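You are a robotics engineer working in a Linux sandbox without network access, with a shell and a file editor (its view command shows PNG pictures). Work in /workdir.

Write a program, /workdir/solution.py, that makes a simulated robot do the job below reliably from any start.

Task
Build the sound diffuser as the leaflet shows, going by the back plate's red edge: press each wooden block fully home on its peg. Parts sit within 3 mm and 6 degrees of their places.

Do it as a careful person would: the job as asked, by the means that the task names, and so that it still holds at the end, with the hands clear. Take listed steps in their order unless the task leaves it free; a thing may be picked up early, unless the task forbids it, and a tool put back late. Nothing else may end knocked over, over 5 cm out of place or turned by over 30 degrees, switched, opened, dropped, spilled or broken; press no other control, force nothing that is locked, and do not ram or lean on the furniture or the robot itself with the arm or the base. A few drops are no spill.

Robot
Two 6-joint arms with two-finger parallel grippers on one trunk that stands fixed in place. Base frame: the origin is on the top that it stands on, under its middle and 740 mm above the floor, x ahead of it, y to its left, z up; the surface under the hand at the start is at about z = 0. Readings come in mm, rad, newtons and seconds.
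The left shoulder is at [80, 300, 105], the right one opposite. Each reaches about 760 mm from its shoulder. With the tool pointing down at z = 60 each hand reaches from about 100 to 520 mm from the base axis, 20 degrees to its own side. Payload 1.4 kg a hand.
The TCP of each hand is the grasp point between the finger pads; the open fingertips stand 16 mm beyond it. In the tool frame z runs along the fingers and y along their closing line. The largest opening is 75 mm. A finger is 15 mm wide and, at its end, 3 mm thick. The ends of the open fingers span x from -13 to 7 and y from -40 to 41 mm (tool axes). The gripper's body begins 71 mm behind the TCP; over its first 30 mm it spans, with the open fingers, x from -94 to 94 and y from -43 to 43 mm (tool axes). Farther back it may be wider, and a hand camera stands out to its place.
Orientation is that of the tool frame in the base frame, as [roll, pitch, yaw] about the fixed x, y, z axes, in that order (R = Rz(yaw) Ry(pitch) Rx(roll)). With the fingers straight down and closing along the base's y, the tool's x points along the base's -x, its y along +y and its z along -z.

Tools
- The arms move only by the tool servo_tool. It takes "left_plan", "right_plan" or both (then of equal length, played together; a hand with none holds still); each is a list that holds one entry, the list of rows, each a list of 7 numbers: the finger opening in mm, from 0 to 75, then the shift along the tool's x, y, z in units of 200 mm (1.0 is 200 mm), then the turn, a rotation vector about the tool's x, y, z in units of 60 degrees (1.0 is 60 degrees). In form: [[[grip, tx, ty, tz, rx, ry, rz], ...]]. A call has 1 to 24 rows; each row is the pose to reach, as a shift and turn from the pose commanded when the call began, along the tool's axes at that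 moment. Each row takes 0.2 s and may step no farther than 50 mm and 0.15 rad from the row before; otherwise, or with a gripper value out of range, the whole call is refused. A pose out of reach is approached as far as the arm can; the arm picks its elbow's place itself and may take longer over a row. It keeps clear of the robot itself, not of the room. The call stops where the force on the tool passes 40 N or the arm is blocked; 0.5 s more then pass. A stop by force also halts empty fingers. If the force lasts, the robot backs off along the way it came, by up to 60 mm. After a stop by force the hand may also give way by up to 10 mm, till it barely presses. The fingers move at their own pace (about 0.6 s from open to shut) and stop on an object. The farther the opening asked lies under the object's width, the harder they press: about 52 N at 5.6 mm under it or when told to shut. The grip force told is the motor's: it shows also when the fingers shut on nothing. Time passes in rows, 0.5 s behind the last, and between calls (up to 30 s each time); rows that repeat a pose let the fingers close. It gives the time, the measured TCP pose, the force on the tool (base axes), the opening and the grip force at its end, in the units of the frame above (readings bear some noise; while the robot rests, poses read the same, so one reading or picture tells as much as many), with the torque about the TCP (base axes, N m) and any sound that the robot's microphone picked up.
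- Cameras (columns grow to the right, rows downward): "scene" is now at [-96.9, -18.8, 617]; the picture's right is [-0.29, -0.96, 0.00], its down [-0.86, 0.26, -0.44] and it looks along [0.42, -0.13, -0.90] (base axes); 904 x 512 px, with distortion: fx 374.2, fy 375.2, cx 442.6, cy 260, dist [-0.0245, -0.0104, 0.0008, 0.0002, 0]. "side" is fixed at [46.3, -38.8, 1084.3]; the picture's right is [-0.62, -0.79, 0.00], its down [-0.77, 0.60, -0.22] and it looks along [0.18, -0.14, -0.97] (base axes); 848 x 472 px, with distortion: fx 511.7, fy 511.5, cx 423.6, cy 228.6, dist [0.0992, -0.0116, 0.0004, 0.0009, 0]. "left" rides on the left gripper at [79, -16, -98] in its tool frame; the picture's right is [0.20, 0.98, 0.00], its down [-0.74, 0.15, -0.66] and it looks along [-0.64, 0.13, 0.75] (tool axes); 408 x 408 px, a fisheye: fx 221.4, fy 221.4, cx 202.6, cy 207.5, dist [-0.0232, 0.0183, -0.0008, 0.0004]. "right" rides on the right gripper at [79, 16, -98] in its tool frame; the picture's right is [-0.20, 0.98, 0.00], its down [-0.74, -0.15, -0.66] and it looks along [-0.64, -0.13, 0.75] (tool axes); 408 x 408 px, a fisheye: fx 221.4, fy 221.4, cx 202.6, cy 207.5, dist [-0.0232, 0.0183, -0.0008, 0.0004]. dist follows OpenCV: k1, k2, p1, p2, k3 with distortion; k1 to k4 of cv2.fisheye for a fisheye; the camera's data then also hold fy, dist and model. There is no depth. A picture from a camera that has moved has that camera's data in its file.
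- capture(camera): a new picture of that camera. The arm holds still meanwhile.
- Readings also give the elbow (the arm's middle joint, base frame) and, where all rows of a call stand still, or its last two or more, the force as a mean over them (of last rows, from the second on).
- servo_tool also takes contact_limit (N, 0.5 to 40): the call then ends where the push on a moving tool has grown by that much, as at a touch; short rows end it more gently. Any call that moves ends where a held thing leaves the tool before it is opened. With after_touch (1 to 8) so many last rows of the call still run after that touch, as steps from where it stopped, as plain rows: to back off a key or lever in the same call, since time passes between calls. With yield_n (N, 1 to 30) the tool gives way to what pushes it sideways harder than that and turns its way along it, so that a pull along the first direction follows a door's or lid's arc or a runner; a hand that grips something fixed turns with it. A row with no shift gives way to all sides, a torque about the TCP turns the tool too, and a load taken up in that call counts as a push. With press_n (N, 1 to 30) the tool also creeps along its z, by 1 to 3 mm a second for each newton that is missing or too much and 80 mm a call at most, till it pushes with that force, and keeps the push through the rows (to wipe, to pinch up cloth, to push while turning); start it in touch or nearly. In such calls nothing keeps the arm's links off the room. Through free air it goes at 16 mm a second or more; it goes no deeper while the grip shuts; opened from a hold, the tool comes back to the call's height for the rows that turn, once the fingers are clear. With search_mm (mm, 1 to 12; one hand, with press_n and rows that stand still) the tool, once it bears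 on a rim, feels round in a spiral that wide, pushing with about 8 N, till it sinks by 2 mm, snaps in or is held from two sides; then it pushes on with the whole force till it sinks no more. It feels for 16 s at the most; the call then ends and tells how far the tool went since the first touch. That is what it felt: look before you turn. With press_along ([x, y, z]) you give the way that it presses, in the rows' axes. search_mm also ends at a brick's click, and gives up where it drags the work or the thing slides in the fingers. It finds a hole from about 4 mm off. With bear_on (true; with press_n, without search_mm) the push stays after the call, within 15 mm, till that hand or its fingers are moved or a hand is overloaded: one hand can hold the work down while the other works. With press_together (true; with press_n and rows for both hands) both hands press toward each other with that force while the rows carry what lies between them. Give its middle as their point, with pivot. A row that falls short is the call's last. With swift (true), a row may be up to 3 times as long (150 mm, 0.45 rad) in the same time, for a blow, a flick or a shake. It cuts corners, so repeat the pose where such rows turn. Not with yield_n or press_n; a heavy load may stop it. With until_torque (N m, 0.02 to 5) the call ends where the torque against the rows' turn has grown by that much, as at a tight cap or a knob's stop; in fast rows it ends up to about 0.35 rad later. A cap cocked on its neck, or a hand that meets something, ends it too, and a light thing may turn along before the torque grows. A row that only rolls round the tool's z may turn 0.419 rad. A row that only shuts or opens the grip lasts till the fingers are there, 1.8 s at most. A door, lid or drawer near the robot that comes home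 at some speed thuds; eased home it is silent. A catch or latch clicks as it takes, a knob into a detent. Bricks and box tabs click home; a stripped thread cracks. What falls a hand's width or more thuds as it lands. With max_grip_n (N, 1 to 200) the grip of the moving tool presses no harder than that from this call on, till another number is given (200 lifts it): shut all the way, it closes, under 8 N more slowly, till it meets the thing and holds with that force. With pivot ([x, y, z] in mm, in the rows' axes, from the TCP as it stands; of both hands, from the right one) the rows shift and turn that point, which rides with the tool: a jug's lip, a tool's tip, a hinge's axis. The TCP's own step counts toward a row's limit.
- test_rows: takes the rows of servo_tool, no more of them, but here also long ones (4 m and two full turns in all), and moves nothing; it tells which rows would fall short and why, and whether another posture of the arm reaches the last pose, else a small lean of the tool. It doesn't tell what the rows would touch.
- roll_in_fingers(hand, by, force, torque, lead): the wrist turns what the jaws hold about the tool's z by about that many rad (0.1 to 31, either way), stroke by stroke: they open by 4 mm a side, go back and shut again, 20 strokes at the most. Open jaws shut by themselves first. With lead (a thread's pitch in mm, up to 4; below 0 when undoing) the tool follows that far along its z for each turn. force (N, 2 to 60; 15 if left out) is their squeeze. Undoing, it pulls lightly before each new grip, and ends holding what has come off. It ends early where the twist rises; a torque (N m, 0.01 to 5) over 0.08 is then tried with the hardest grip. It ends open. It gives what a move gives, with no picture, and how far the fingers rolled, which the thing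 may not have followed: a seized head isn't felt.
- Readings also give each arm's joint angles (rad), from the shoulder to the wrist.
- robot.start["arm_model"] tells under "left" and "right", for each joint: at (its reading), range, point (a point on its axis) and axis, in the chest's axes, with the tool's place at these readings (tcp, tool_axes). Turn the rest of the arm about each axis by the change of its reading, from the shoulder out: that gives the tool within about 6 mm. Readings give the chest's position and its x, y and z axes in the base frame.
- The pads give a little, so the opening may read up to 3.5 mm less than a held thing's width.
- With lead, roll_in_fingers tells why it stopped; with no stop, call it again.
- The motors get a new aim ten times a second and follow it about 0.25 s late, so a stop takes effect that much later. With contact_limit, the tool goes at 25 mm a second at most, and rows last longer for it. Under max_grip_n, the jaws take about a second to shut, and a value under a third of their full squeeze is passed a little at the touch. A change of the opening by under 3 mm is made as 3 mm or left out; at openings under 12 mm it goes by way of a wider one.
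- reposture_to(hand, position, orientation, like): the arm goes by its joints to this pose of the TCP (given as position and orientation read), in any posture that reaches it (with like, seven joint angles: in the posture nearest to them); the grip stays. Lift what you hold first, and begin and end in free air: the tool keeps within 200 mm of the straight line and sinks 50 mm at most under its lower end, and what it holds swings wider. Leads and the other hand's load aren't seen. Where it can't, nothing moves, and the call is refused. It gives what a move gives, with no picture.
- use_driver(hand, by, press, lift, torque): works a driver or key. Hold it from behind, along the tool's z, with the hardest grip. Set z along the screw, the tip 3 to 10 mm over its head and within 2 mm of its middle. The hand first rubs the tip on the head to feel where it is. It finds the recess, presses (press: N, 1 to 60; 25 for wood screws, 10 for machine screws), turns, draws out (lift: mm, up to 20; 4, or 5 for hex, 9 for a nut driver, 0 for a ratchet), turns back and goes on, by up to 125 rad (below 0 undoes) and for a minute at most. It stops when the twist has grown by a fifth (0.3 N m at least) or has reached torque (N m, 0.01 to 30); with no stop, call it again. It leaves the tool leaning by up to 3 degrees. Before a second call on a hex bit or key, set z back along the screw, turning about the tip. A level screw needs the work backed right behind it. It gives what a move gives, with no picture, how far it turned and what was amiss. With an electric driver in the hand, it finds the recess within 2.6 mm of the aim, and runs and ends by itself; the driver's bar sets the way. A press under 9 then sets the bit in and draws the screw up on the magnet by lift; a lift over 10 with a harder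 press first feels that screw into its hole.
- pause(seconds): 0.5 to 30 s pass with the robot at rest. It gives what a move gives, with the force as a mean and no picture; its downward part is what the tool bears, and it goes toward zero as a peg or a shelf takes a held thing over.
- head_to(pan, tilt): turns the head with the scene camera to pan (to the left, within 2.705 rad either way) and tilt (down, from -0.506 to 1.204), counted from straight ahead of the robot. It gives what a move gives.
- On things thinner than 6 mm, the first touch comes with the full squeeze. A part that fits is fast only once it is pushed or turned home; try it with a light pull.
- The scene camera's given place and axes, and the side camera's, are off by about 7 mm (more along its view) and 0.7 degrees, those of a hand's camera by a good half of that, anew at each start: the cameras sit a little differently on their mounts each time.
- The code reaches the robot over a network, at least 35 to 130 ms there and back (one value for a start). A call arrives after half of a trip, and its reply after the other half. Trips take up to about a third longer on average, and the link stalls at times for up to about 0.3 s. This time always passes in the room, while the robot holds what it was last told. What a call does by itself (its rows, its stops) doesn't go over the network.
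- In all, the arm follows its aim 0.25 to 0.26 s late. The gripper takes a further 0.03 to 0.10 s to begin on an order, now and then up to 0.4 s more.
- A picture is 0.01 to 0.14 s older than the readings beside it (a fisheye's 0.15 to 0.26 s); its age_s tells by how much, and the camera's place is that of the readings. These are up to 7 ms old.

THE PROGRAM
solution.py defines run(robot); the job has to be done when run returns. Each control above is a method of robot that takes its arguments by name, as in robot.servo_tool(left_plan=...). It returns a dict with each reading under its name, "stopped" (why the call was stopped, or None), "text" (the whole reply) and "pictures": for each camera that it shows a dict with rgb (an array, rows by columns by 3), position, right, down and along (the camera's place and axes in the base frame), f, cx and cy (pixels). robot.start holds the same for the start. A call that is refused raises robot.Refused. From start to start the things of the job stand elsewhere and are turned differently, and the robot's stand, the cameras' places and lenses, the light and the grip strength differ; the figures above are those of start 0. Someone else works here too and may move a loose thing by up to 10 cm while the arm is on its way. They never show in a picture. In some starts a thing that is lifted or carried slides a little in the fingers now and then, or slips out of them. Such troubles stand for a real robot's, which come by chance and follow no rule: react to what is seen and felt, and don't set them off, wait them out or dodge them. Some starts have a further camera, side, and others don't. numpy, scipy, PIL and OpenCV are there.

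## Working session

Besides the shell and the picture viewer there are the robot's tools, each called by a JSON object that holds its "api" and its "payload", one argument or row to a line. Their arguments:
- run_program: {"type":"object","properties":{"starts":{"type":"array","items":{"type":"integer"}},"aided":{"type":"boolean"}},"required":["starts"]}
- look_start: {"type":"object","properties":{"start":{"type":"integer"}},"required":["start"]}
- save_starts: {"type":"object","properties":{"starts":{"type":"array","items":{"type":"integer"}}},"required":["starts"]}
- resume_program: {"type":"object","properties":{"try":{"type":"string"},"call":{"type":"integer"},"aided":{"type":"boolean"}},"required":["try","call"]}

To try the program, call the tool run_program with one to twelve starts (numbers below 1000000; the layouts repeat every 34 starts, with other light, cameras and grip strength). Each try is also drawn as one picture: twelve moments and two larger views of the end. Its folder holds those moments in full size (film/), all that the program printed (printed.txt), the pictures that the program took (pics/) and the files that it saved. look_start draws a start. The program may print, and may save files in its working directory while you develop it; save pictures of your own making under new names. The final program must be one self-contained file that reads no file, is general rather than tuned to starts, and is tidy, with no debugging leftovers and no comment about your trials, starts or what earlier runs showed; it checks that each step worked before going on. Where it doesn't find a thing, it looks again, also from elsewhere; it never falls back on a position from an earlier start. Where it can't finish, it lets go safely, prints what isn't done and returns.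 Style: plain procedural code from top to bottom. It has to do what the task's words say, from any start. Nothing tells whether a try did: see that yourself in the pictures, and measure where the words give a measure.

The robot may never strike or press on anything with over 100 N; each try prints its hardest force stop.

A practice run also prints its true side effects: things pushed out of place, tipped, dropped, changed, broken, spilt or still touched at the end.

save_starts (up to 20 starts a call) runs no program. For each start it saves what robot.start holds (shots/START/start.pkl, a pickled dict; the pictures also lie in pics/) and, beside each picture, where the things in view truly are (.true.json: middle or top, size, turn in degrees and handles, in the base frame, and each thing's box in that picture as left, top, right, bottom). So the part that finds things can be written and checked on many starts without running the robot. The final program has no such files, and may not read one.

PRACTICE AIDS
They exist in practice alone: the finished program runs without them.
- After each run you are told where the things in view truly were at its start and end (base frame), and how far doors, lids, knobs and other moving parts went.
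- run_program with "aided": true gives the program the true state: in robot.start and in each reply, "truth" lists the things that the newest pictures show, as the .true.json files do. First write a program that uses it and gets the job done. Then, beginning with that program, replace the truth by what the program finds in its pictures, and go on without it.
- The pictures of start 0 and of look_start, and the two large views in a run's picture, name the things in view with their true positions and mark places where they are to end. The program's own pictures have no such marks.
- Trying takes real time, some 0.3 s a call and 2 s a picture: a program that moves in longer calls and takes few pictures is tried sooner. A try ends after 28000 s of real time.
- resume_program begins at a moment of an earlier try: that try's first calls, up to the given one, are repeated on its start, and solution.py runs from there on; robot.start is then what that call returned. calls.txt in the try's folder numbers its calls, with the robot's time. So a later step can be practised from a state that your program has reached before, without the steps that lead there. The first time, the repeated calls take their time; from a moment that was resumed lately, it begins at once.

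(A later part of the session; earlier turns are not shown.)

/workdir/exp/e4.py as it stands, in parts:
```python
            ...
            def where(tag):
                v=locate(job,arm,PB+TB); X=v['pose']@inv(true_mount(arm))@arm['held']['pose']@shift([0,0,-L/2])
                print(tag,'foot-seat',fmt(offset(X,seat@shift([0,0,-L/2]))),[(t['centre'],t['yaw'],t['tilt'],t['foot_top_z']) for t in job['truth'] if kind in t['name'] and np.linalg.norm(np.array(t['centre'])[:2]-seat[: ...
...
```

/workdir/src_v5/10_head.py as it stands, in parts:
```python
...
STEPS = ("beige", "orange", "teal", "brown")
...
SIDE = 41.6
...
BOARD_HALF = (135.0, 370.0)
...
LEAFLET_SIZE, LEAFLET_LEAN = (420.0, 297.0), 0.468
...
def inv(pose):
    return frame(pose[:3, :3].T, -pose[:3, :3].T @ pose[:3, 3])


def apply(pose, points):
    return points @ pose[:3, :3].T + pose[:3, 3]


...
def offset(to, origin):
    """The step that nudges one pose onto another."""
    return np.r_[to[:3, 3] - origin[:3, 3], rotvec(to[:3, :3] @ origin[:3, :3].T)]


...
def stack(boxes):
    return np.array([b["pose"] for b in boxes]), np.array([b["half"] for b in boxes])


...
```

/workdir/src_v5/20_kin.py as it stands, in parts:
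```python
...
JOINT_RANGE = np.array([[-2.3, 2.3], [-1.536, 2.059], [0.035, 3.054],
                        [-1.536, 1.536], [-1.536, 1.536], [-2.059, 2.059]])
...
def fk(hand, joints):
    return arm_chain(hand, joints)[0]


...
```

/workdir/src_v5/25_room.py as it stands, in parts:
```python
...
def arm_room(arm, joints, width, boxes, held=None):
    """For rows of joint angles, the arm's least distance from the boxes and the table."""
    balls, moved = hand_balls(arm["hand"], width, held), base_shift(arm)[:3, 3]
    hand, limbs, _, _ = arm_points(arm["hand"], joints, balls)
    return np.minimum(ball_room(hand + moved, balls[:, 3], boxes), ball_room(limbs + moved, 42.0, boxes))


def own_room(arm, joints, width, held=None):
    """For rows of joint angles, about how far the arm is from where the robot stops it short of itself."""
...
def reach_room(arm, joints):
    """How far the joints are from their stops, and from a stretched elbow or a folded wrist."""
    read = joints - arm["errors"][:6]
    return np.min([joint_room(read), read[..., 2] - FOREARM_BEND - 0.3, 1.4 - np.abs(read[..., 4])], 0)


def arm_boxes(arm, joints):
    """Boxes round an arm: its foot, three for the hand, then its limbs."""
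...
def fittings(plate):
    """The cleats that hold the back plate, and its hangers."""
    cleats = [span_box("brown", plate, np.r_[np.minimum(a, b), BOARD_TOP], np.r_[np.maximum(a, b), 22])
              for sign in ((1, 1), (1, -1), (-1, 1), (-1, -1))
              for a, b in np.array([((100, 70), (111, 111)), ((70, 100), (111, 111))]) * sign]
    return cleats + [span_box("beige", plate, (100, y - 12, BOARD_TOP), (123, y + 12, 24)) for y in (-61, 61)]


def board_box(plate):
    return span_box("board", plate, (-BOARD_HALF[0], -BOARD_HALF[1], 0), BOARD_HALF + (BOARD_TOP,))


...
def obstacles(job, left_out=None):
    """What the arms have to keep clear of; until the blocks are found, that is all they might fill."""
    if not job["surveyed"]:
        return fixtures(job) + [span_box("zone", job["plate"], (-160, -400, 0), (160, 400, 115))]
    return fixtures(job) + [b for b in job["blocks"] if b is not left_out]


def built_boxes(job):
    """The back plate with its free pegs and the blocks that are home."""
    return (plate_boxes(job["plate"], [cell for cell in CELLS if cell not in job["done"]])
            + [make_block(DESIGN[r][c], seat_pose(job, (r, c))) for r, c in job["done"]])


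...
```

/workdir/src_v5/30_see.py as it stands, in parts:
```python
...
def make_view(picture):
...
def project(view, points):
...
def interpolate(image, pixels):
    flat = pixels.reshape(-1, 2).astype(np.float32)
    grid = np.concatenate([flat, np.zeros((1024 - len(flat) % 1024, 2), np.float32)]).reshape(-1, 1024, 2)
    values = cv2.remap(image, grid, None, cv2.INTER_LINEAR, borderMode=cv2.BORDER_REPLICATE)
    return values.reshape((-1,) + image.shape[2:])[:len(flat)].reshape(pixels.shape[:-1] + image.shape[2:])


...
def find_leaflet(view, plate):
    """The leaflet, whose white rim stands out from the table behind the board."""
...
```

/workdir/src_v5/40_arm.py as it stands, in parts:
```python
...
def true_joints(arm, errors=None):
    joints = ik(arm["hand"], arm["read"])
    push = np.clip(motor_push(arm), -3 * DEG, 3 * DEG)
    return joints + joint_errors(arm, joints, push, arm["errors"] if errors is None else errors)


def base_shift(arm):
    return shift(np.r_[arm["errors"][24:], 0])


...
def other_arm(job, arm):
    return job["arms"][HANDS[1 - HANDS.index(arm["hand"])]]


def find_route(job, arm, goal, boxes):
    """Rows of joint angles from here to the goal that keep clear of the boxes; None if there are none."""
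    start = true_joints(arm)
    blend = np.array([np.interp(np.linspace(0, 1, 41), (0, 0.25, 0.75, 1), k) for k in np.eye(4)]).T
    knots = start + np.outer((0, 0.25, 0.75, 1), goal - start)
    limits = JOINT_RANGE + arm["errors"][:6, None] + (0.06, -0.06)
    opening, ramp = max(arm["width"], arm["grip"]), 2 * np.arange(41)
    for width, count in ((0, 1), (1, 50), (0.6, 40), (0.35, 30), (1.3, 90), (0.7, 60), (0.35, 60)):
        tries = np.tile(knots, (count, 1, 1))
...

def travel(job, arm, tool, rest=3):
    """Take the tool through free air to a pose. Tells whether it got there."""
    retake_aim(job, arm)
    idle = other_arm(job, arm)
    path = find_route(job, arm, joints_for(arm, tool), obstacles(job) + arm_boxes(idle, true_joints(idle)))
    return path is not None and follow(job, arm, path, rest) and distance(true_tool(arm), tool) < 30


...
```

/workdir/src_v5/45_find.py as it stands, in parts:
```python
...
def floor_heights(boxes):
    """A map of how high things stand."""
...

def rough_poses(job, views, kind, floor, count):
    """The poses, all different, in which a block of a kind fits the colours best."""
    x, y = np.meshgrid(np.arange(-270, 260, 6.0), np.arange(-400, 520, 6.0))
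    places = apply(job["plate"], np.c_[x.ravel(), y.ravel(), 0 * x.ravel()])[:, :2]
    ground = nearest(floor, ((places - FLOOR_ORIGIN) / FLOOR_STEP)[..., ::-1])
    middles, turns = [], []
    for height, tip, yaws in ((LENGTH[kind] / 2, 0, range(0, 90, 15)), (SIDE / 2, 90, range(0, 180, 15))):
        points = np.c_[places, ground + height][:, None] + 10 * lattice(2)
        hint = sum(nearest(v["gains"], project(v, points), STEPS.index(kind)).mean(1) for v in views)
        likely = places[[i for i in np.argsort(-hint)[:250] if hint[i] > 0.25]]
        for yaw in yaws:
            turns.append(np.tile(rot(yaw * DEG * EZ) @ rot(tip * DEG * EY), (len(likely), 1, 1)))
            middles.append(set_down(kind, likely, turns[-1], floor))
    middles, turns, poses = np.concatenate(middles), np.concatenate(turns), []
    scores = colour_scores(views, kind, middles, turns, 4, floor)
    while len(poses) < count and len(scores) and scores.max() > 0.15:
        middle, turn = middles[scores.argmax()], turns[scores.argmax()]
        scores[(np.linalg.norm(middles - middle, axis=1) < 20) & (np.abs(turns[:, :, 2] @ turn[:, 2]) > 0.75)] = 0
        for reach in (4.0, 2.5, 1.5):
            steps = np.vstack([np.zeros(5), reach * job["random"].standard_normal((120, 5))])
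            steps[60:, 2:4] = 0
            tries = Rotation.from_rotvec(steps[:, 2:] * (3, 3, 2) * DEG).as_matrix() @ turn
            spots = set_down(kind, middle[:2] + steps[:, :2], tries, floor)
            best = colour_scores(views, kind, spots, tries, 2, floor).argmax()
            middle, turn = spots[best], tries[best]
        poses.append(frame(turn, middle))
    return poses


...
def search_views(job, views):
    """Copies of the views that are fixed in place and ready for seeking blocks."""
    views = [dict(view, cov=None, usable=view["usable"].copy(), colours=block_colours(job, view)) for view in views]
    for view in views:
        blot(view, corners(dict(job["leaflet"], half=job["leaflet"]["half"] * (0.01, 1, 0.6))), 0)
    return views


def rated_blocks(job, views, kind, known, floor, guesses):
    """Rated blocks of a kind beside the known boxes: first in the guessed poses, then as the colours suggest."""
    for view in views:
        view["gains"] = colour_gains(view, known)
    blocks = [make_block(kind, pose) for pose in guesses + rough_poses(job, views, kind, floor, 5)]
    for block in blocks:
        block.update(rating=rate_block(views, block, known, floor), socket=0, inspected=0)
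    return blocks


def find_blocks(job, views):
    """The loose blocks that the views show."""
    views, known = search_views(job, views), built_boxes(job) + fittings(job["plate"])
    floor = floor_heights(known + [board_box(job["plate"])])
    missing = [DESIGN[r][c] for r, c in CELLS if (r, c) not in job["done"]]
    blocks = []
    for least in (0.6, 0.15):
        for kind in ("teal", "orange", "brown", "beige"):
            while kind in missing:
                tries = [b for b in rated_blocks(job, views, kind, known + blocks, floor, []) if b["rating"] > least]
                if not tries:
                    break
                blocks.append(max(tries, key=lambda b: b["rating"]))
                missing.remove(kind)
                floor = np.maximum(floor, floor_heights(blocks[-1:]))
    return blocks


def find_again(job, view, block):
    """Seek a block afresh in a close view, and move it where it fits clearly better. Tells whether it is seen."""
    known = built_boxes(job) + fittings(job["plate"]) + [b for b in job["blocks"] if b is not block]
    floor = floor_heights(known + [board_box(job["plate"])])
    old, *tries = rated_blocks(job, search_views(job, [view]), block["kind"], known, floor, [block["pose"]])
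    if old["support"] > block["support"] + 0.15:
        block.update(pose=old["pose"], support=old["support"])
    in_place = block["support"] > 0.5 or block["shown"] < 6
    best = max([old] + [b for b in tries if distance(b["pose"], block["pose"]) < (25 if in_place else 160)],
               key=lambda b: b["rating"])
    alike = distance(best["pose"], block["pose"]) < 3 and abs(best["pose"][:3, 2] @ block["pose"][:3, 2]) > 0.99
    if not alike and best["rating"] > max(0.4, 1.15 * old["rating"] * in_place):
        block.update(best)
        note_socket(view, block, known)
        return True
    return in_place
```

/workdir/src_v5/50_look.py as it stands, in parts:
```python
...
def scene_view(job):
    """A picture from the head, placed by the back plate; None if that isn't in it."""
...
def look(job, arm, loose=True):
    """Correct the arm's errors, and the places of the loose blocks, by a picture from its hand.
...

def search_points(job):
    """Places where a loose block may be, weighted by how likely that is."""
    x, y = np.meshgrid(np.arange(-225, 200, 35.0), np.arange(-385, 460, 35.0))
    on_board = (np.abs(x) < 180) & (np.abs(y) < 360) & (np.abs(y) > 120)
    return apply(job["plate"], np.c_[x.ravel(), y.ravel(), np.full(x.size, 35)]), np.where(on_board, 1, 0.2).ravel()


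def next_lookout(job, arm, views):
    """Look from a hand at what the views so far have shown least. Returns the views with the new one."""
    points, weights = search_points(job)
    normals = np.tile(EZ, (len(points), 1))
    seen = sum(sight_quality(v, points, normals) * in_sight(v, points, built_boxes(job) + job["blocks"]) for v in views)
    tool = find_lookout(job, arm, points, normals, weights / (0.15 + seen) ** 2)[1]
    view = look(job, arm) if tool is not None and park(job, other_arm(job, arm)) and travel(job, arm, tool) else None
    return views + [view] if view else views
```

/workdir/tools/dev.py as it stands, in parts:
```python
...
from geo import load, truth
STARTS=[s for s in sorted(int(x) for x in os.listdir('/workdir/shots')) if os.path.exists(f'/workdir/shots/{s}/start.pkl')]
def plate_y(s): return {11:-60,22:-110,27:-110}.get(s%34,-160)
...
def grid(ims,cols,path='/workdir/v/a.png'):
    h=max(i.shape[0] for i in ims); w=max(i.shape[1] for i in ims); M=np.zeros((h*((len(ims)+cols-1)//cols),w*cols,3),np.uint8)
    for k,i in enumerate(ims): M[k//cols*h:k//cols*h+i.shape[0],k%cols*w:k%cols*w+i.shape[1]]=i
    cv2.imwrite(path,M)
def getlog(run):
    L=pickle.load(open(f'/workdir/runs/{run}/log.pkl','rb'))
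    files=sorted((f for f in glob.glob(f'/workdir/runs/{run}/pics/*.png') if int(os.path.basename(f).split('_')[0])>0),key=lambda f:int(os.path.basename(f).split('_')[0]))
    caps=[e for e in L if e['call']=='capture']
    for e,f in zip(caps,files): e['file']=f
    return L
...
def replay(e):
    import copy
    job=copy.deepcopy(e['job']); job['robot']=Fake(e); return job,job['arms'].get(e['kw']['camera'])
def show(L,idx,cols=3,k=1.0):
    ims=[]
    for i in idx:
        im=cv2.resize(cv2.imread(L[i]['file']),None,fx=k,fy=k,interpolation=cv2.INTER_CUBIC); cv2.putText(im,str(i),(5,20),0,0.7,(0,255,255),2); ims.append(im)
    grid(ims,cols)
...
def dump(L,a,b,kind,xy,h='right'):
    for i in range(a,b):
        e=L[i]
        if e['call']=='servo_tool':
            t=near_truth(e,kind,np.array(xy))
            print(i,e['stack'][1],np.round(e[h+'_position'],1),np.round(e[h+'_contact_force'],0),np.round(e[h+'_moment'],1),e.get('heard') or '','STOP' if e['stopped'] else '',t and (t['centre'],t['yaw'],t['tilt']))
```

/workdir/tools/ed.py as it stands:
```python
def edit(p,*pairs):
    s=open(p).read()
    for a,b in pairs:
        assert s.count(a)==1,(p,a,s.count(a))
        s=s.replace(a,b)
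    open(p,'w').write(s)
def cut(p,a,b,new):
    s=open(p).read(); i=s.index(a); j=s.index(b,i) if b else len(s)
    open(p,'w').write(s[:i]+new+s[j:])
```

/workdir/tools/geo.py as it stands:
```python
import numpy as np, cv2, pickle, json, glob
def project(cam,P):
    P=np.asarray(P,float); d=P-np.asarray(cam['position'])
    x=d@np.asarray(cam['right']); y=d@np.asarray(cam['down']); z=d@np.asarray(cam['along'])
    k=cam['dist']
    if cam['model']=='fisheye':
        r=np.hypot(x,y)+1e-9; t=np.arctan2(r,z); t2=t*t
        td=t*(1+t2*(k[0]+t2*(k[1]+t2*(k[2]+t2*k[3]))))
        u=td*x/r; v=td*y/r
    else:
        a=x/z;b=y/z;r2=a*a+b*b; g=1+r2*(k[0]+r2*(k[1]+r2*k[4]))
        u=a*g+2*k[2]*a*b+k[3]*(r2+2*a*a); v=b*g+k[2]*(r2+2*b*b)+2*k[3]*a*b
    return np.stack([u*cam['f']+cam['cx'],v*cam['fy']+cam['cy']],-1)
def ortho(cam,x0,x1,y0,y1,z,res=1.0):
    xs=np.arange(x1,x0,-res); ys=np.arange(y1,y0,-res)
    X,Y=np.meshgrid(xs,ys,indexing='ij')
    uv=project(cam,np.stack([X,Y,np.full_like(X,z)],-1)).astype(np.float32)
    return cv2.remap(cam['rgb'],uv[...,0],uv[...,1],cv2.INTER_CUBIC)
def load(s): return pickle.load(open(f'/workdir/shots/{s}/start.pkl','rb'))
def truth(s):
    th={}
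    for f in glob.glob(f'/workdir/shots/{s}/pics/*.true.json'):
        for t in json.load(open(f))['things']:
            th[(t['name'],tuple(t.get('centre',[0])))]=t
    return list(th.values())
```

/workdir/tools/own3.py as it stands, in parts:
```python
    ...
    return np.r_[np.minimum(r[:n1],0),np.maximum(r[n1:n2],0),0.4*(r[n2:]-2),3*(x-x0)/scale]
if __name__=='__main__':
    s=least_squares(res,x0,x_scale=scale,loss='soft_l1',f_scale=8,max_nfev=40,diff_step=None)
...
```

```bash
cd /workdir && cat > /tmp/a.py <<'E'
exec(open('/workdir/tools/dev.py').read())
L=getlog('021_start56')
for i in range(448,490):
    e=L[i]; print(i,e['call'],e['stack'][:3],e['kw'].get('camera'), np.round(e.get('right_position',[0]),0), e.get('heard'))
show(L,[459,462,468,473,476,481],cols=3,k=0.8)
E
OMP_NUM_THREADS=1 python3 /tmp/a.py; cat exp/spy.py | head -60
```

```text
448 servo_tool ['play', 'follow', 'glide'] None [ 180. -374.  122.] None
449 capture ['hand_view', 'pick_up', 'carry_out'] right [0] None
450 servo_tool ['play', 'follow', 'follow'] None [ 235. -326.  149.] None
451 servo_tool ['play', 'follow', 'follow'] None [ 303. -337.  199.] None
452 servo_tool ['play', 'follow', 'follow'] None [ 387. -369.  328.] None
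453 servo_tool ['play', 'follow', 'follow'] None [ 409. -414.  146.] thud
454 servo_tool ['play', 'set_grip', 'let_go'] None [ 410. -414.  146.] None
455 servo_tool ['play', 'follow', 'glide'] None [ 407. -413.  187.] None
456 reposture_to ['retake_aim', 'travel', 'park'] None [ 402. -412.  185.] None
457 servo_tool ['play', 'follow', 'follow'] None [ 248. -550.  197.] None
458 servo_tool ['play', 'follow', 'follow'] None [  83. -576.  208.] None
459 capture ['scene_view', 'survey', 'fill_cell'] scene [0] None
460 reposture_to ['retake_aim', 'travel', 'next_lookout'] None [  82. -576.  208.] None
461 servo_tool ['play', 'follow', 'travel'] None [  82. -576.  208.] None
462 capture ['hand_view', 'look', 'next_lookout'] left [0] None
463 servo_tool ['play', 'follow', 'travel'] None [  82. -576.  207.] None
464 servo_tool ['play', 'follow', 'follow'] None [ 231. -528.  198.] None
465 servo_tool ['play', 'follow', 'follow'] None [ 347. -398.  198.] None
466 servo_tool ['play', 'follow', 'follow'] None [ 372. -203.  195.] None
467 servo_tool ['play', 'follow', 'follow'] None [257. -10. 194.] None
468 capture ['hand_view', 'look', 'next_lookout'] right [0] None
469 servo_tool ['play', 'follow', 'follow'] None [ 310. -150.  174.] None
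470 servo_tool ['play', 'follow', 'follow'] None [ 289. -251.  162.] None
471 servo_tool ['play', 'follow', 'follow'] None [ 283. -296.  178.] None
472 servo_tool ['play', 'follow', 'follow'] None [ 288. -382.  217.] None
473 capture ['hand_view', 'look', 'next_lookout'] right [0] None
474 servo_tool ['play', 'follow', 'follow'] None [ 321. -186.  187.] None
475 servo_tool ['play', 'follow', 'follow'] None [149.  45. 180.] None
476 capture ['hand_view', 'look', 'next_lookout'] right [0] None
477 servo_tool ['play', 'follow', 'follow'] None [ 376. -288.  195.] None
478 servo_tool ['play', 'follow', 'follow'] None [  82. -572.  206.] None
479 servo_tool ['play', 'follow', 'follow'] None [  82. -572.  206.] None
480 servo_tool ['play', 'follow', 'follow'] None [  82. -572.  206.] None
481 capture ['hand_view', 'look', 'next_lookout'] left [0] None
482 servo_tool ['play', 'follow', 'follow'] None [  82. -571.  205.] None
483 servo_tool ['play', 'follow', 'follow'] None [  82. -571.  205.] None
484 servo_tool ['play', 'follow', 'follow'] None [ 185. -490.  218.] None
485 servo_tool ['play', 'follow', 'follow'] None [ 244. -376.  224.] None
486 capture ['hand_view', 'look', 'next_lookout'] right [0] None
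487 servo_tool ['play', 'follow', 'follow'] None [ 185. -490.  213.] None
488 servo_tool ['play', 'follow', 'follow'] None [  82. -578.  207.] None
489 capture ['scene_view', 'survey', 'fill_cell'] scene [0] None


import time, pickle, copy, sys, traceback
np.set_printoptions(suppress=True,linewidth=200,precision=1)
LOG=[]; JOB=[None]; T0=time.time()
def snap():
    if JOB[0] is None: return None
    return copy.deepcopy({k:v for k,v in JOB[0].items() if k!='robot'})
def slim(r):
    e=dict(r)
    if 'pictures' in e: e['pictures']={k:{a:b for a,b in p.items() if a!='rgb'} for k,p in e['pictures'].items()}
    return e
class Spy:
    def __init__(s,robot): s.r=robot; s.start=robot.start; s.Refused=robot.Refused; s.t=0; LOG.append(dict(slim(robot.start),call='start',kw={}))
    def __getattr__(s,name):
        def f(**kw):
            t=time.time(); j=snap(); r=getattr(s.r,name)(**kw)
            e=slim(r); fr=sys._getframe(1); st=[]
            while fr and len(st)<9: st.append(fr.f_code.co_name); fr=fr.f_back
            e.update(call=name,kw=kw,job=j,real=time.time()-t,stack=[x for x in st if x not in('wrapped','<listcomp>')]); s.t=r.get('t',s.t)
            odd=[l for l in r.get('text','').split('\n') if 'leant' in l or 'out of reach' in l]
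            if r.get('stopped') or r.get('heard') or odd: say('   !',name,e['stack'][1:5],r.get('stopped'),r.get('heard'),*odd)
            LOG.append(e); return r
        return f
def say(*a):
    with open('trace.txt','a') as f: print('[%d t%.0f r%.0f]'%(len(LOG)-1,JOB[0]['robot'].t if JOB[0] else 0,time.time()-T0),*a,file=f)
def fmt(o): return np.r_[o[:3],o[3:]/DEG]
def save(): pickle.dump(LOG,open('log.pkl','wb'))
def wrap(name,after):
    g=globals()[name]
    def wrapped(*a,**k):
        r=g(*a,**k); after(r,*a,**k); return r
    globals()[name]=wrapped
def _take(r,job,reply): JOB[0]=job
wrap('take_readings',_take)
def _learn(r,arm,slopes,miss,prior,post):
    LAST['miss']=miss; LAST['sd']=np.sqrt(np.diag(post))
    if len(miss)==1: say('  mount',miss,fmt(arm['errors'][18:24]))
LAST={}
wrap('learn_errors',_learn)
def _sup(r,boxes): LAST['sup']=r; LAST['tries']=LAST.get('tries',0)+1
wrap('mean_support',_sup)
def _look(r,job,arm,loose=True):
    h=arm['held']
    say(' look',arm['hand'][0],'FAILED' if r is None else ('miss %s sd %s'%(fmt(LAST['miss']),fmt(LAST['sd']))),'sup %.2f/%d'%(LAST['sup'],LAST.pop('tries',0)),'' if h is None else 'held %s %.2f'%(h['pose'][:3,3],h.get('support',-1)))
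wrap('look',_look)
def _travel(r,job,arm,tool,rest=3): say(' travel',arm['hand'][0],r,tool[:3,3].round(),'off',fmt(offset(true_tool(arm),tool)))
wrap('travel',_travel)
def _find(r,job,views): say(' found',len(r),'in',len(views),'least %.2f'%min([b['rating'] for b in r]+[9]))
wrap('find_blocks',_find)
```

View /workdir/v/a.png

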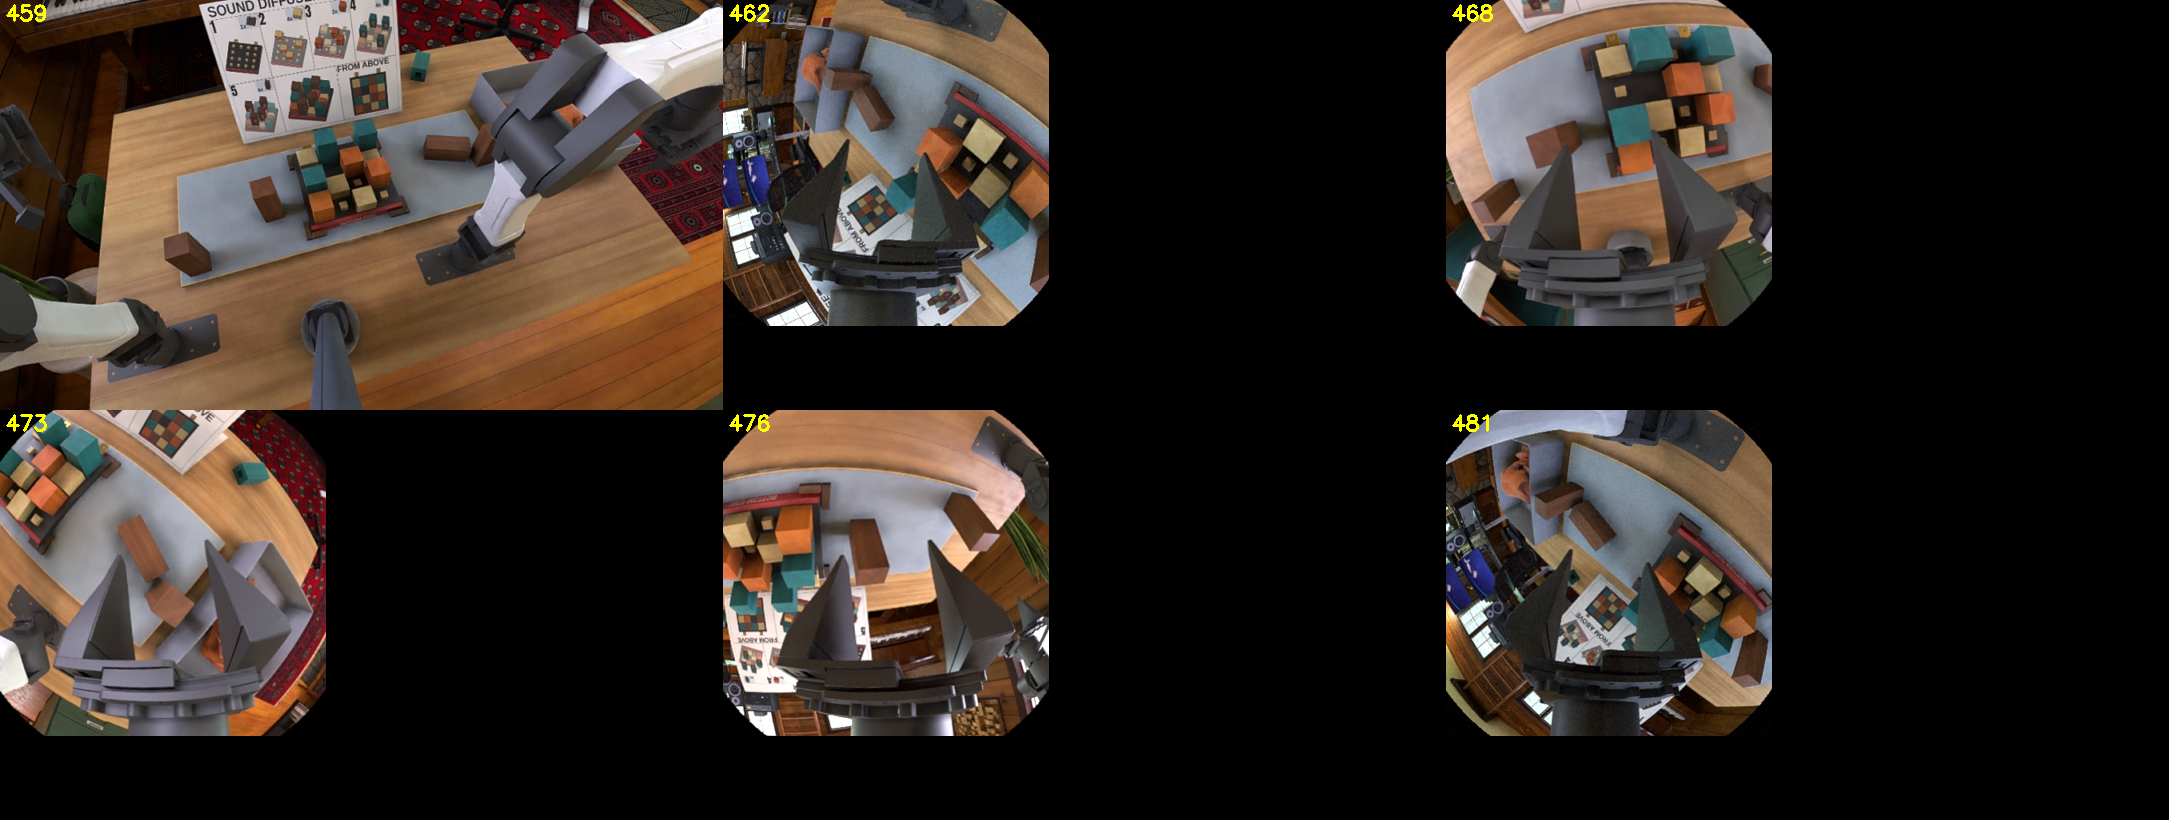

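```bash
cd /workdir && cat > tools/routeset.py <<'E'
exec(open('/workdir/tools/dev.py').read())
S=[]
for run in sorted(os.listdir('/workdir/runs')):
    if not run.startswith(('019','020','021')): continue
    L=pickle.load(open(f'/workdir/runs/{run}/log.pkl','rb'))
    i=1
    while i<len(L)-1:
        e=L[i]
        if e['call']=='servo_tool' and 'travel' in e['stack'] and e.get('job'):
            j=i
            while j<len(L)-1 and L[j]['call']=='servo_tool' and 'travel' in L[j]['stack'] and ('right_plan' in L[j]['kw'])==('right_plan' in e['kw']): j+=1
            h='right' if 'right_plan' in e['kw'] else 'left'
            if e['job']['arms'][h]['held'] is not None and not L[j-1]['stopped'] and L[j].get('job'):
                S.append((run,i,h,e['job'],true_joints(L[j]['job']['arms'][h])))
            i=j
        else: i+=1
print(len(S)); pickle.dump(S,open('/workdir/routes.pkl','wb'))
E
OMP_NUM_THREADS=1 python3 tools/routeset.py
cat > tools/routetest.py <<'E'
exec(open('/workdir/tools/dev.py').read())
S=pickle.load(open('/workdir/routes.pkl','rb'))
a,n=int(sys.argv[1]),int(sys.argv[2])
R=[]
for run,i,h,job,goal in S[a::n]:
    arm=job['arms'][h]; idle=other_arm(job,arm); t=time.time()
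    boxes=obstacles(job)+arm_boxes(idle,true_joints(idle))
    p=find_route(job,arm,goal,boxes); t=time.time()-t
    if p is None: print('none',run,i); continue
    p=np.array(p); m=(base_shift(arm)@fk(h,p)@arm['held']['pose'])[:,:3,3]
    loc=apply(inv(job['plate']),m)
    off=(np.abs(loc[:,:2])-np.array(BOARD_HALF)).max(1)
    sp=arm_room(arm,p,SIDE,boxes,arm['held'])
    R.append((m[:,2].max(),m[:,2].mean(),len(p),(m[:,2]>180).sum(),(off>0).sum(),off.max(),sp.min(),sp.min()-min(sp[0],sp[-1]),t))
R=np.array(R)
print(len(R),'top mean rows rows>180 rowsoff offmax room roomloss time')
for q in (10,50,75,90,99): print(q,np.percentile(R,q,0).round(1))
print('mean',R.mean(0).round(1))
E
OMP_NUM_THREADS=1 python3 tools/routetest.py 0 5
```

```text
632
127 top mean rows rows>180 rowsoff offmax room roomloss time
10 [106.1  97.1   8.    0.    0.  -76.8  26.5 -15.1   0. ]
50 [204.3 163.7  16.    5.    0.  -40.4  37.3  -0.7   0.1]
75 [258.9 201.1  20.   12.    0.  -10.   42.7   0.    0.1]
90 [293.1 221.8  28.   16.4   3.   13.6  55.6   0.    0.1]
99 [366.  268.6  34.   26.5  23.   92.2  90.7   0.    0.1]
mean [204.9 162.   17.3   6.8   1.5 -33.8  39.4  -5.4   0.1]
```

```bash
cd /workdir && cat > /tmp/e.py <<'E'
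exec(open('/workdir/tools/ed.py').read())
cut('/workdir/src/40_arm.py','def find_route(','def travel(','''def carry_cost(job, arm, paths):
    """For rows of joint angles, how far a block that slipped from the hand would fall or land off the board."""
    if arm["held"] is None:
        return np.zeros(len(paths))
    middles = (base_shift(arm) @ fk(arm["hand"], paths) @ arm["held"]["pose"])[:, :3, 3]
    x, y, z = np.abs(apply(inv(job["plate"]), middles)).T
    return (np.maximum(z - 110, 0) + np.maximum(np.maximum(x - BOARD_HALF[0], y - BOARD_HALF[1]) + 40, 0)) / 30


def find_route(job, arm, goal, boxes):
    """Rows of joint angles from here to the goal that keep clear of the boxes; None if there are none."""
    start = true_joints(arm)
    blend = np.array([np.interp(np.linspace(0, 1, 41), (0, 0.25, 0.75, 1), k) for k in np.eye(4)]).T
    knots = start + np.outer((0, 0.25, 0.75, 1), goal - start)
    limits = JOINT_RANGE + arm["errors"][:6, None] + (0.06, -0.06)
    opening, ramp = max(arm["width"], arm["grip"]), 2 * np.arange(41)
    for width in (0, 1, 0.6, 0.35, 1.3, 0.7, 0.35) + (0.6, 0.35, 0.2) * (3 if arm["held"] else 0):
        count = 70 if width else 1
        tries = np.tile(knots, (count, 1, 1))
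        noise = job["random"].standard_normal((count - 1, 3, 6)) * (0.15, 0.2, 0.2, 0.25, 0.2, 0.2)
        noise[::2, 0] = -np.array((0, 0.12, 0.1, 0.1, 0, 0))
        tries[1:, 1:3] += width * (noise[:, :1] + 0.7 * noise[:, 1:]
                                   + job["random"].normal(0, 0.12, (count - 1, 2, 1)) * (goal - start))
        tries[:, 1:3] = np.clip(tries[:, 1:3], limits[:, 0], limits[:, 1])
        paths = (blend @ tries).reshape(-1, 6)
        spare = np.min([arm_room(arm, paths, opening, boxes, arm["held"]), own_room(arm, paths, opening, arm["held"]) + 12,
                        400 * reach_room(arm, paths) + 10], 0).reshape(count, -1)
        wanted = np.minimum(np.minimum(spare[0, 0], spare[0, -1]), 22) - 2
        lack = np.maximum(np.minimum(np.minimum(spare[0, 0] + ramp, spare[0, -1] + ramp[::-1]), 30) - spare, 0)
        length = np.linalg.norm(np.diff(tries, axis=1), axis=2).sum(1)
        carry = carry_cost(job, arm, paths).reshape(count, -1)
        best = (length + 0.3 * lack.max(1) + lack.mean(1) + carry.mean(1) + 0.3 * carry.max(1)).argmin()
        knots = tries[best]
        if lack[best].max() < 6 and spare[best].min() > wanted and width < 1 and not carry[best].any():
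            break
    if spare[best].min() < min(wanted, 8):
        return None
    path = [start]
    for a, b in zip(knots, knots[1:]):
        tools = fk(arm["hand"], np.linspace(a, b, 9))
        steps = np.array([offset(q, p) for p, q in zip(tools, tools[1:])]).reshape(-1, 2, 3)
        count = int(8 * (np.linalg.norm(steps, axis=2) / (40, 0.12)).max()) + 1
        path += list(np.linspace(a, b, count + 1)[1:])
    return path[1:]


''')
E
python3 /tmp/e.py; cat tools/ed.py; OMP_NUM_THREADS=1 python3 tools/routetest.py 0 5
```

```text
def edit(p,*pairs):
    s=open(p).read()
    for a,b in pairs:
        assert s.count(a)==1,(p,a,s.count(a))
        s=s.replace(a,b)
    open(p,'w').write(s)
def cut(p,a,b,new):
    s=open(p).read(); i=s.index(a); j=s.index(b,i) if b else len(s)
    open(p,'w').write(s[:i]+new+s[j:])
127 top mean rows rows>180 rowsoff offmax room roomloss time
10 [105.1  94.4   9.    0.    0.  -70.7  29.7 -18.6   0.3]
50 [144.  124.   15.    0.    0.  -42.3  32.1  -5.5   1.2]
75 [177.3 144.8  19.    0.    0.  -30.2  36.5   0.    1.3]
90 [199.2 165.4  26.4   6.4   0.   -7.3  45.1   0.    1.4]
99 [239.7 179.7  31.    9.7   9.7  52.4  71.3   0.    1.6]
mean [147.4 125.   16.5   1.4   0.4 -42.5  35.2  -7.9   1.1]
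```

```bash
cd /workdir && cat > /tmp/e.py <<'E'
exec(open('/workdir/tools/ed.py').read())
edit('/workdir/src/40_arm.py',
('''    for width in (0, 1, 0.6, 0.35, 1.3, 0.7, 0.35) + (0.6, 0.35, 0.2) * (3 if arm["held"] else 0):
''','''    for width in (0, 1, 0.6, 0.35, 1.3, 0.7, 0.35) + (0.6, 0.35, 0.2) * 3:
'''),
('''        noise[::2, 0] = -np.array((0, 0.12, 0.1, 0.1, 0, 0))
''','''        noise[::2, 0] -= (0, 0.15, 0.12, 0.12, 0, 0)
'''))
E
python3 /tmp/e.py
sed -e "s/e\['job'\]\['arms'\]\[h\]\['held'\] is not None/e['job']['arms'][h]['held'] is None/; s/routes.pkl/routes0.pkl/" tools/routeset.py > /tmp/rs0.py; OMP_NUM_THREADS=1 python3 /tmp/rs0.py
cat > /tmp/rt0.py <<'E'
exec(open('/workdir/tools/dev.py').read())
if sys.argv[1]=='old':
    exec(open('/workdir/src_v5/40_arm.py').read())
S=pickle.load(open('/workdir/routes0.pkl','rb'))
R=[]
for run,i,h,job,goal in S[::4]:
    arm=job['arms'][h]; idle=other_arm(job,arm); t=time.time()
    boxes=obstacles(job)+arm_boxes(idle,true_joints(idle))
    p=find_route(job,arm,goal,boxes); t=time.time()-t
    if p is None: print('none',run,i); continue
    p=np.array(p); m=fk(h,p)[:,:3,3]
    sp=arm_room(arm,p,max(arm['width'],arm['grip']),boxes)
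    R.append((m[:,2].max(),len(p),sp.min(),sp.min()-min(sp[0],sp[-1]),own_room(arm,p,60).min(),t))
R=np.array(R)
print(sys.argv[1],len(R),'top rows room roomloss own time')
for q in (1,10,50,90,99): print(q,np.percentile(R,q,0).round(1))
print('mean',R.mean(0).round(1))
E
(OMP_NUM_THREADS=1 python3 /tmp/rt0.py old > /tmp/o1 &  OMP_NUM_THREADS=1 python3 /tmp/rt0.py new > /tmp/o2; wait); cat /tmp/o1 /tmp/o2; OMP_NUM_THREADS=1 python3 tools/routetest.py 0 5
```

```text
1339
old 335 top rows room roomloss own time
1 [107.    4.   18.6 -83.1  17.6   0. ]
10 [128.3   8.   28.7 -34.3  48.7   0. ]
50 [200.9  16.   51.4   0.   93.2   0. ]
90 [235.3  27.  155.    0.  115.8   0.1]
99 [333.8  35.7 166.1   0.  161.2   0.1]
mean [193.1  17.   73.5  -8.9  88.6   0. ]
new 335 top rows room roomloss own time
1 [107.    4.   18.6 -80.7  17.6   0. ]
10 [128.3   8.   29.2 -32.4  47.7   0. ]
50 [200.9  16.   52.5   0.   93.3   0. ]
90 [238.3  27.  155.2   0.  116.2   0.1]
99 [306.1  34.7 166.2   0.  160.2   0.1]
mean [192.8  17.   74.4  -7.9  88.9   0. ]
127 top mean rows rows>180 rowsoff offmax room roomloss time
10 [104.9  91.8   9.    0.    0.  -70.1  29.7 -17.9   0.2]
50 [143.9 122.   16.    0.    0.  -41.6  32.   -6.2   1.1]
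75 [182.8 142.8  20.    1.5   0.  -26.8  34.9  -0.2   1.3]
90 [199.1 159.9  26.4   6.4   0.  -14.   42.4   0.    1.4]
99 [233.2 180.5  31.    9.    7.5  42.7  70.7   0.    1.5]
mean [146.9 123.2  16.8   1.4   0.3 -41.8  34.4  -8.2   1. ]
```

```bash
cd /workdir && cat > /tmp/e.py <<'E'
exec(open('/workdir/tools/ed.py').read())
edit('/workdir/src/45_find.py',
('''def rough_poses(job, views, kind, floor, count):
    """The poses, all different, in which a block of a kind fits the colours best."""
    x, y = np.meshgrid(np.arange(-270, 260, 6.0), np.arange(-400, 520, 6.0))
    places = apply(job["plate"], np.c_[x.ravel(), y.ravel(), 0 * x.ravel()])[:, :2]
''','''def table_places(job, step):
    """Places on and around the board, and farther ones to which only a block that has fallen may roll."""
    x, y = (a.ravel() for a in np.meshgrid(np.arange(-270, 410, step), np.arange(-598, 600, step)))
    places = apply(job["plate"], np.c_[x, y, 0 * x])
    near = (x < 260) & (y >= -400) & (y < 520)
    back, aside, _ = apply(inv(job["leaflet"]["pose"]), places).T
    hidden = ((back > -job["leaflet"]["half"][0]) & (np.abs(aside) < LEAFLET_SIZE[0] / 2)) | ((x < 220) & (y < 0))
    return places[near, :2], places[~near & ~hidden, :2]


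def rough_poses(job, views, kind, floor, places):
    """The five poses, all different, in which a block of a kind at one of the places fits the colours best."""
'''),
('while len(poses) < count and','while len(poses) < 5 and'),
('def rated_blocks(job, views, kind, known, floor, guesses):','def rated_blocks(job, views, kind, known, floor, places, guesses):'),
('rough_poses(job, views, kind, floor, 5)]','rough_poses(job, views, kind, floor, places)]'),
('''    blocks = []
    for least in (0.6, 0.15):
''','''    blocks, (near, far) = [], table_places(job, 6.0)
    for places, least in ((near, 0.6), (far, 0.8), (near, 0.15), (far, 0.3)):
'''),
('''                tries = [b for b in rated_blocks(job, views, kind, known + blocks, floor, []) if b["rating"] > least]
''','''                tries = [b for b in rated_blocks(job, views, kind, known + blocks, floor, places, [])
                         if b["rating"] > least]
'''),
('''    old, *tries = rated_blocks(job, search_views(job, [view]), block["kind"], known, floor, [block["pose"]])
''','''    places = np.vstack(table_places(job, 6.0))
    places = places[np.linalg.norm(places - block["pose"][:2, 3], axis=1) < 180]
    old, *tries = rated_blocks(job, search_views(job, [view]), block["kind"], known, floor, places, [block["pose"]])
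'''))
cut('/workdir/src/50_look.py','def search_points(','def next_lookout(','''def search_points(job):
    """Places where a loose block may be, weighted by how likely that is."""
    places = np.vstack(table_places(job, 35.0))
    points = np.c_[places, np.full(len(places), 35)]
    x, y, _ = np.abs(apply(inv(job["plate"]), points)).T
    return points, np.where((x < 180) & (y < 360) & (y > 120), 1, np.where((x < 210) & (y < 460), 0.2, 0.04))


''')
E
python3 /tmp/e.py
cat > tools/resurvey.py <<'E'
exec(open('/workdir/tools/dev.py').read())
import copy
def views_of(L,a):
    """replay the survey whose scene capture is call a"""
    views=[]; i=a; job=None
    while 'survey' in L[i]['stack'] or 'next_lookout' in L[i]['stack'] or 'travel' in L[i]['stack']:
        e=L[i]
        if e['call']=='capture':
            job,arm=replay(e)
            if arm is None:
                if views: break
                v=scene_view(job); leaf=find_leaflet(v,job['plate'])
            else: v=look(job,arm)
            if v: views.append(v)
            job['leaflet']=leaf
            yield job,list(views)
        i+=1
        if i>=len(L) or L[i]['call']=='end' or 'stack' not in L[i]: break
if __name__=='__main__':
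    L=getlog(sys.argv[1])
    for a in map(int,sys.argv[2:]):
        for job,views in views_of(L,a):
            t=time.time(); B=find_blocks(job,views)
            print(a,len(views),'%.1fs'%(time.time()-t),[(b['kind'],b['pose'][:3,3].round().astype(int).tolist(),round(b['rating'],2)) for b in B])
E
OMP_NUM_THREADS=1 python3 tools/resurvey.py 021_start56 459 489
```

```text
459 1 0.9s [('brown', [322, -375, 33], np.float64(1.09)), ('brown', [212, 208, 62], np.float64(0.86)), ('brown', [285, 47, 62], np.float64(0.78)), ('teal', [635, -446, 21], np.float64(0.55))]
459 2 1.2s [('brown', [322, -376, 33], np.float64(2.13)), ('brown', [284, 47, 63], np.float64(0.87)), ('brown', [212, 208, 62], np.float64(0.86)), ('brown', [286, -456, 64], np.float64(0.8)), ('teal', [628, -442, 21], np.float64(0.77))]
459 3 1.5s [('brown', [322, -375, 33], np.float64(2.41)), ('brown', [211, 208, 63], np.float64(1.42)), ('brown', [285, 47, 62], np.float64(1.35)), ('brown', [286, -457, 64], np.float64(0.8)), ('teal', [628, -442, 21], np.float64(0.77))]
459 4 1.5s [('brown', [322, -375, 33], np.float64(3.32)), ('brown', [211, 208, 63], np.float64(1.42)), ('brown', [284, -450, 62], np.float64(1.39)), ('brown', [285, 47, 62], np.float64(1.36)), ('teal', [623, -438, 25], np.float64(1.47))]
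459 5 1.7s [('brown', [322, -375, 33], np.float64(3.33)), ('brown', [285, 47, 63], np.float64(2.19)), ('brown', [211, 208, 63], np.float64(1.64)), ('brown', [285, -453, 65], np.float64(1.25)), ('teal', [624, -439, 25], np.float64(1.47))]
459 6 2.1s [('brown', [322, -375, 33], np.float64(4.3)), ('brown', [285, 47, 63], np.float64(2.99)), ('brown', [211, 208, 63], np.float64(1.63)), ('brown', [284, -450, 62], np.float64(1.39)), ('teal', [627, -440, 21], np.float64(1.49))]
459 7 2.3s [('brown', [322, -375, 33], np.float64(5.14)), ('brown', [285, 47, 63], np.float64(3.0)), ('brown', [285, -450, 63], np.float64(1.99)), ('brown', [211, 208, 63], np.float64(1.63)), ('teal', [624, -439, 24], np.float64(2.37))]
489 1 0.9s [('brown', [322, -375, 33], np.float64(1.14)), ('brown', [212, 208, 62], np.float64(0.87)), ('brown', [285, 47, 62], np.float64(0.77)), ('teal', [629, -442, 20], np.float64(0.77))]
489 2 1.4s [('brown', [323, -376, 32], np.float64(2.21)), ('brown', [285, 47, 63], np.float64(1.58)), ('brown', [212, 208, 62], np.float64(0.86)), ('brown', [303, -474, 33], np.float64(0.55)), ('teal', [628, -442, 21], np.float64(0.79))]
489 3 1.5s [('brown', [322, -375, 33], np.float64(3.28)), ('brown', [285, 47, 63], np.float64(1.58)), ('brown', [212, 208, 62], np.float64(0.87)), ('teal', [624, -439, 24], np.float64(1.35)), ('brown', [298, -487, 31], np.float64(0.52))]
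489 4 1.5s [('brown', [322, -375, 33], np.float64(3.27)), ('brown', [285, 47, 63], np.float64(2.3)), ('brown', [211, 207, 63], np.float64(1.07)), ('brown', [285, -451, 62], np.float64(1.04)), ('teal', [628, -441, 21], np.float64(1.34))]
489 5 1.7s [('brown', [322, -375, 33], np.float64(4.24)), ('brown', [285, 47, 63], np.float64(2.3)), ('brown', [285, -451, 63], np.float64(1.36)), ('brown', [211, 207, 63], np.float64(1.07)), ('teal', [627, -441, 21], np.float64(1.98))]
489 6 2.1s [('brown', [322, -375, 33], np.float64(4.7)), ('brown', [285, 47, 63], np.float64(3.09)), ('brown', [211, 209, 63], np.float64(1.43)), ('brown', [285, -451, 63], np.float64(1.36)), ('teal', [628, -441, 21], np.float64(1.41))]
489 7 2.3s [('brown', [322, -375, 33], np.float64(5.38)), ('brown', [285, 47, 63], np.float64(3.11)), ('brown', [284, -450, 63], np.float64(1.8)), ('brown', [211, 209, 63], np.float64(1.43)), ('teal', [628, -440, 21], np.float64(1.54))]
```

```bash
cd /workdir && cat > /tmp/fp.py <<'E'
__name__='x'
exec(open('/workdir/tools/resurvey.py').read())
runs=[r for r in sorted(os.listdir('/workdir/runs')) if r.startswith(('019','020','021'))][int(sys.argv[1])::2]
for run in runs:
    L=getlog(run)
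    A=[i for i,e in enumerate(L) if e['call']=='capture' and e['stack'][:2]==['scene_view','survey']][:2]
    for a in A:
        S=list(views_of(L,a)); job,views=S[min(3,len(S)-1)]
        B=find_blocks(job,views)
        V,known=search_views(job,views),built_boxes(job)+fittings(job['plate'])+B
        floor=floor_heights(known+[board_box(job['plate'])]); near,far=table_places(job,6.0)
        out=[]
        for kind in STEPS:
            T=rated_blocks(job,V,kind,known,floor,far,[])
            b=max(T,key=lambda b:b['rating']) if T else None
            if b and b['rating']>0.1: out.append((kind,b['pose'][:3,3].round().astype(int).tolist(),round(float(b['rating']),2)))
        print(run,a,len(views),len(B)+len(job['done']),'least %.2f'%min(b['rating'] for b in B),out,flush=True)
E
(OMP_NUM_THREADS=1 timeout 560 python3 /tmp/fp.py 0 > /tmp/o1 2>&1 &  OMP_NUM_THREADS=1 timeout 560 python3 /tmp/fp.py 1 > /tmp/o2 2>&1; wait); cat /tmp/o1 /tmp/o2
```

```text
019_start22 8 4 15 least 0.66 [('beige', [635, -415, 25], 0.15), ('orange', [541, 491, 21], 0.12), ('teal', [121, 497, 37], 0.24)]
019_start22 636 4 15 least 1.27 [('beige', [651, -486, 24], 0.13), ('orange', [699, 466, 21], 0.11)]
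019_start24 8 4 15 least 0.87 [('orange', [546, 441, 21], 0.29)]
019_start28 8 4 15 least 0.39 [('orange', [643, 420, 21], 0.11)]
019_start28 170 4 15 least 0.62 [('orange', [639, 418, 21], 0.34)]
019_start31 7 4 15 least 0.74 []
019_start33 7 4 15 least 0.82 [('orange', [653, 410, 21], 0.11)]
019_start33 785 4 15 least 0.37 [('orange', [529, 423, 21], 0.23)]
020_start35 7 4 14 least 0.90 [('orange', [547, 458, 21], 0.32)]
020_start35 367 4 15 least 1.38 [('orange', [542, 448, 25], 0.14)]
020_start37 7 4 15 least 0.63 [('orange', [541, 400, 24], 0.27)]
020_start37 116 4 15 least 0.66 [('orange', [572, 410, 22], 0.18)]
020_start40 7 4 15 least 0.66 [('orange', [661, 426, 21], 0.27)]
020_start42 8 4 15 least 0.34 [('orange', [547, 420, 21], 0.27)]
020_start45 8 4 15 least 0.51 [('orange', [650, 528, 21], 0.12), ('teal', [36, 544, 38], 0.11)]
020_start45 79 4 15 least 1.16 []
021_start47 8 4 15 least 0.36 [('orange', [530, 440, 25], 0.45)]
021_start51 8 4 15 least 0.78 [('orange', [559, 444, 25], 0.32), ('brown', [723, 225, 56], 0.2)]
021_start51 127 4 15 least 0.76 [('beige', [657, -493, 24], 0.12), ('orange', [590, 444, 25], 0.21)]
021_start55 8 4 15 least 0.45 [('orange', [580, 430, 21], 0.13)]
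021_start55 285 4 15 least 1.03 [('orange', [539, 416, 25], 0.21)]
021_start59 7 4 15 least 1.08 [('orange', [663, 419, 21], 0.1)]
019_start23 7 4 15 least 0.23 []
019_start23 137 4 15 least 0.67 [('orange', [662, 415, 21], 0.22)]
019_start27 8 4 14 least 0.87 [('orange', [576, 448, 21], 0.3)]
019_start27 202 4 15 least 0.72 [('orange', [539, 452, 21], 0.14)]
019_start30 8 4 15 least 0.69 [('orange', [672, 425, 21], 0.14)]
019_start30 226 4 15 least 0.92 [('orange', [651, 419, 21], 0.11)]
019_start32 7 4 15 least 0.48 [('orange', [672, 394, 21], 0.24), ('teal', [113, 419, 21], 0.39)]
019_start32 32 4 15 least 0.63 [('orange', [702, 405, 21], 0.27)]
019_start34 7 4 15 least 0.38 []
019_start34 104 4 15 least 0.84 []
020_start36 7 4 15 least 0.35 [('orange', [562, 442, 21], 0.23)]
020_start39 8 4 15 least 0.62 []
020_start41 8 4 15 least 0.90 [('orange', [543, 417, 25], 0.39)]
020_start41 267 4 15 least 0.77 [('orange', [559, 431, 25], 0.28)]
020_start43 8 4 15 least 0.37 [('orange', [552, 427, 25], 0.28)]
020_start43 402 4 15 least 0.84 [('orange', [557, 413, 21], 0.2)]
021_start46 8 4 15 least 0.64 [('orange', [565, 457, 31], 0.14)]
021_start50 7 4 15 least 0.50 [('orange', [653, 407, 21], 0.22)]
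021_start50 115 4 15 least 0.86 [('orange', [706, 431, 21], 0.11)]
021_start53 8 4 15 least 0.79 [('orange', [587, 458, 21], 0.18)]
021_start56 7 4 15 least 0.77 [('orange', [552, 446, 21], 0.23)]
021_start56 351 4 15 least 0.85 [('orange', [595, 459, 25], 0.23)]
021_start60 7 4 15 least 0.88 [('orange', [572, 431, 25], 0.46)]
021_start60 373 4 15 least 0.63 [('orange', [569, 432, 21], 0.63)]
```

```bash
cd /workdir && cat > /tmp/tb.py <<'E'
exec(open('/workdir/tools/dev.py').read())
ims=[]
for s in (0,11,22,27,5,17):
    st=pickle.load(open(f'/workdir/shots/{s}/start.pkl','rb'))
    v=make_view(st['pictures']['scene'])
    x,y=np.meshgrid(np.arange(900,-300,-3.0),np.arange(700,-1000,-3.0),indexing='ij')
    im=interpolate(v['rgb'],project(v,np.stack([x,y,0*x],-1))).astype(np.uint8)[...,::-1].copy()
    for X in range(-200,900,100): cv2.line(im,(0,(900-X)//3),(8,(900-X)//3),(0,255,255)); cv2.putText(im,str(X),(10,(900-X)//3+4),0,0.35,(0,255,255))
    for Y in range(-900,700,100): cv2.line(im,((700-Y)//3,0),((700-Y)//3,8),(0,255,255)); cv2.putText(im,str(Y//100),((700-Y)//3-6,20),0,0.35,(0,255,255))
    cv2.rectangle(im,((700-370)//3,(900-700)//3),((700+760)//3,(900+100)//3),(0,255,0))
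    cv2.putText(im,str(s),(250,390),0,0.7,(0,255,255),2); ims.append(im)
grid(ims,3)
E
OMP_NUM_THREADS=1 python3 /tmp/tb.py
```

```text
(no output)
```

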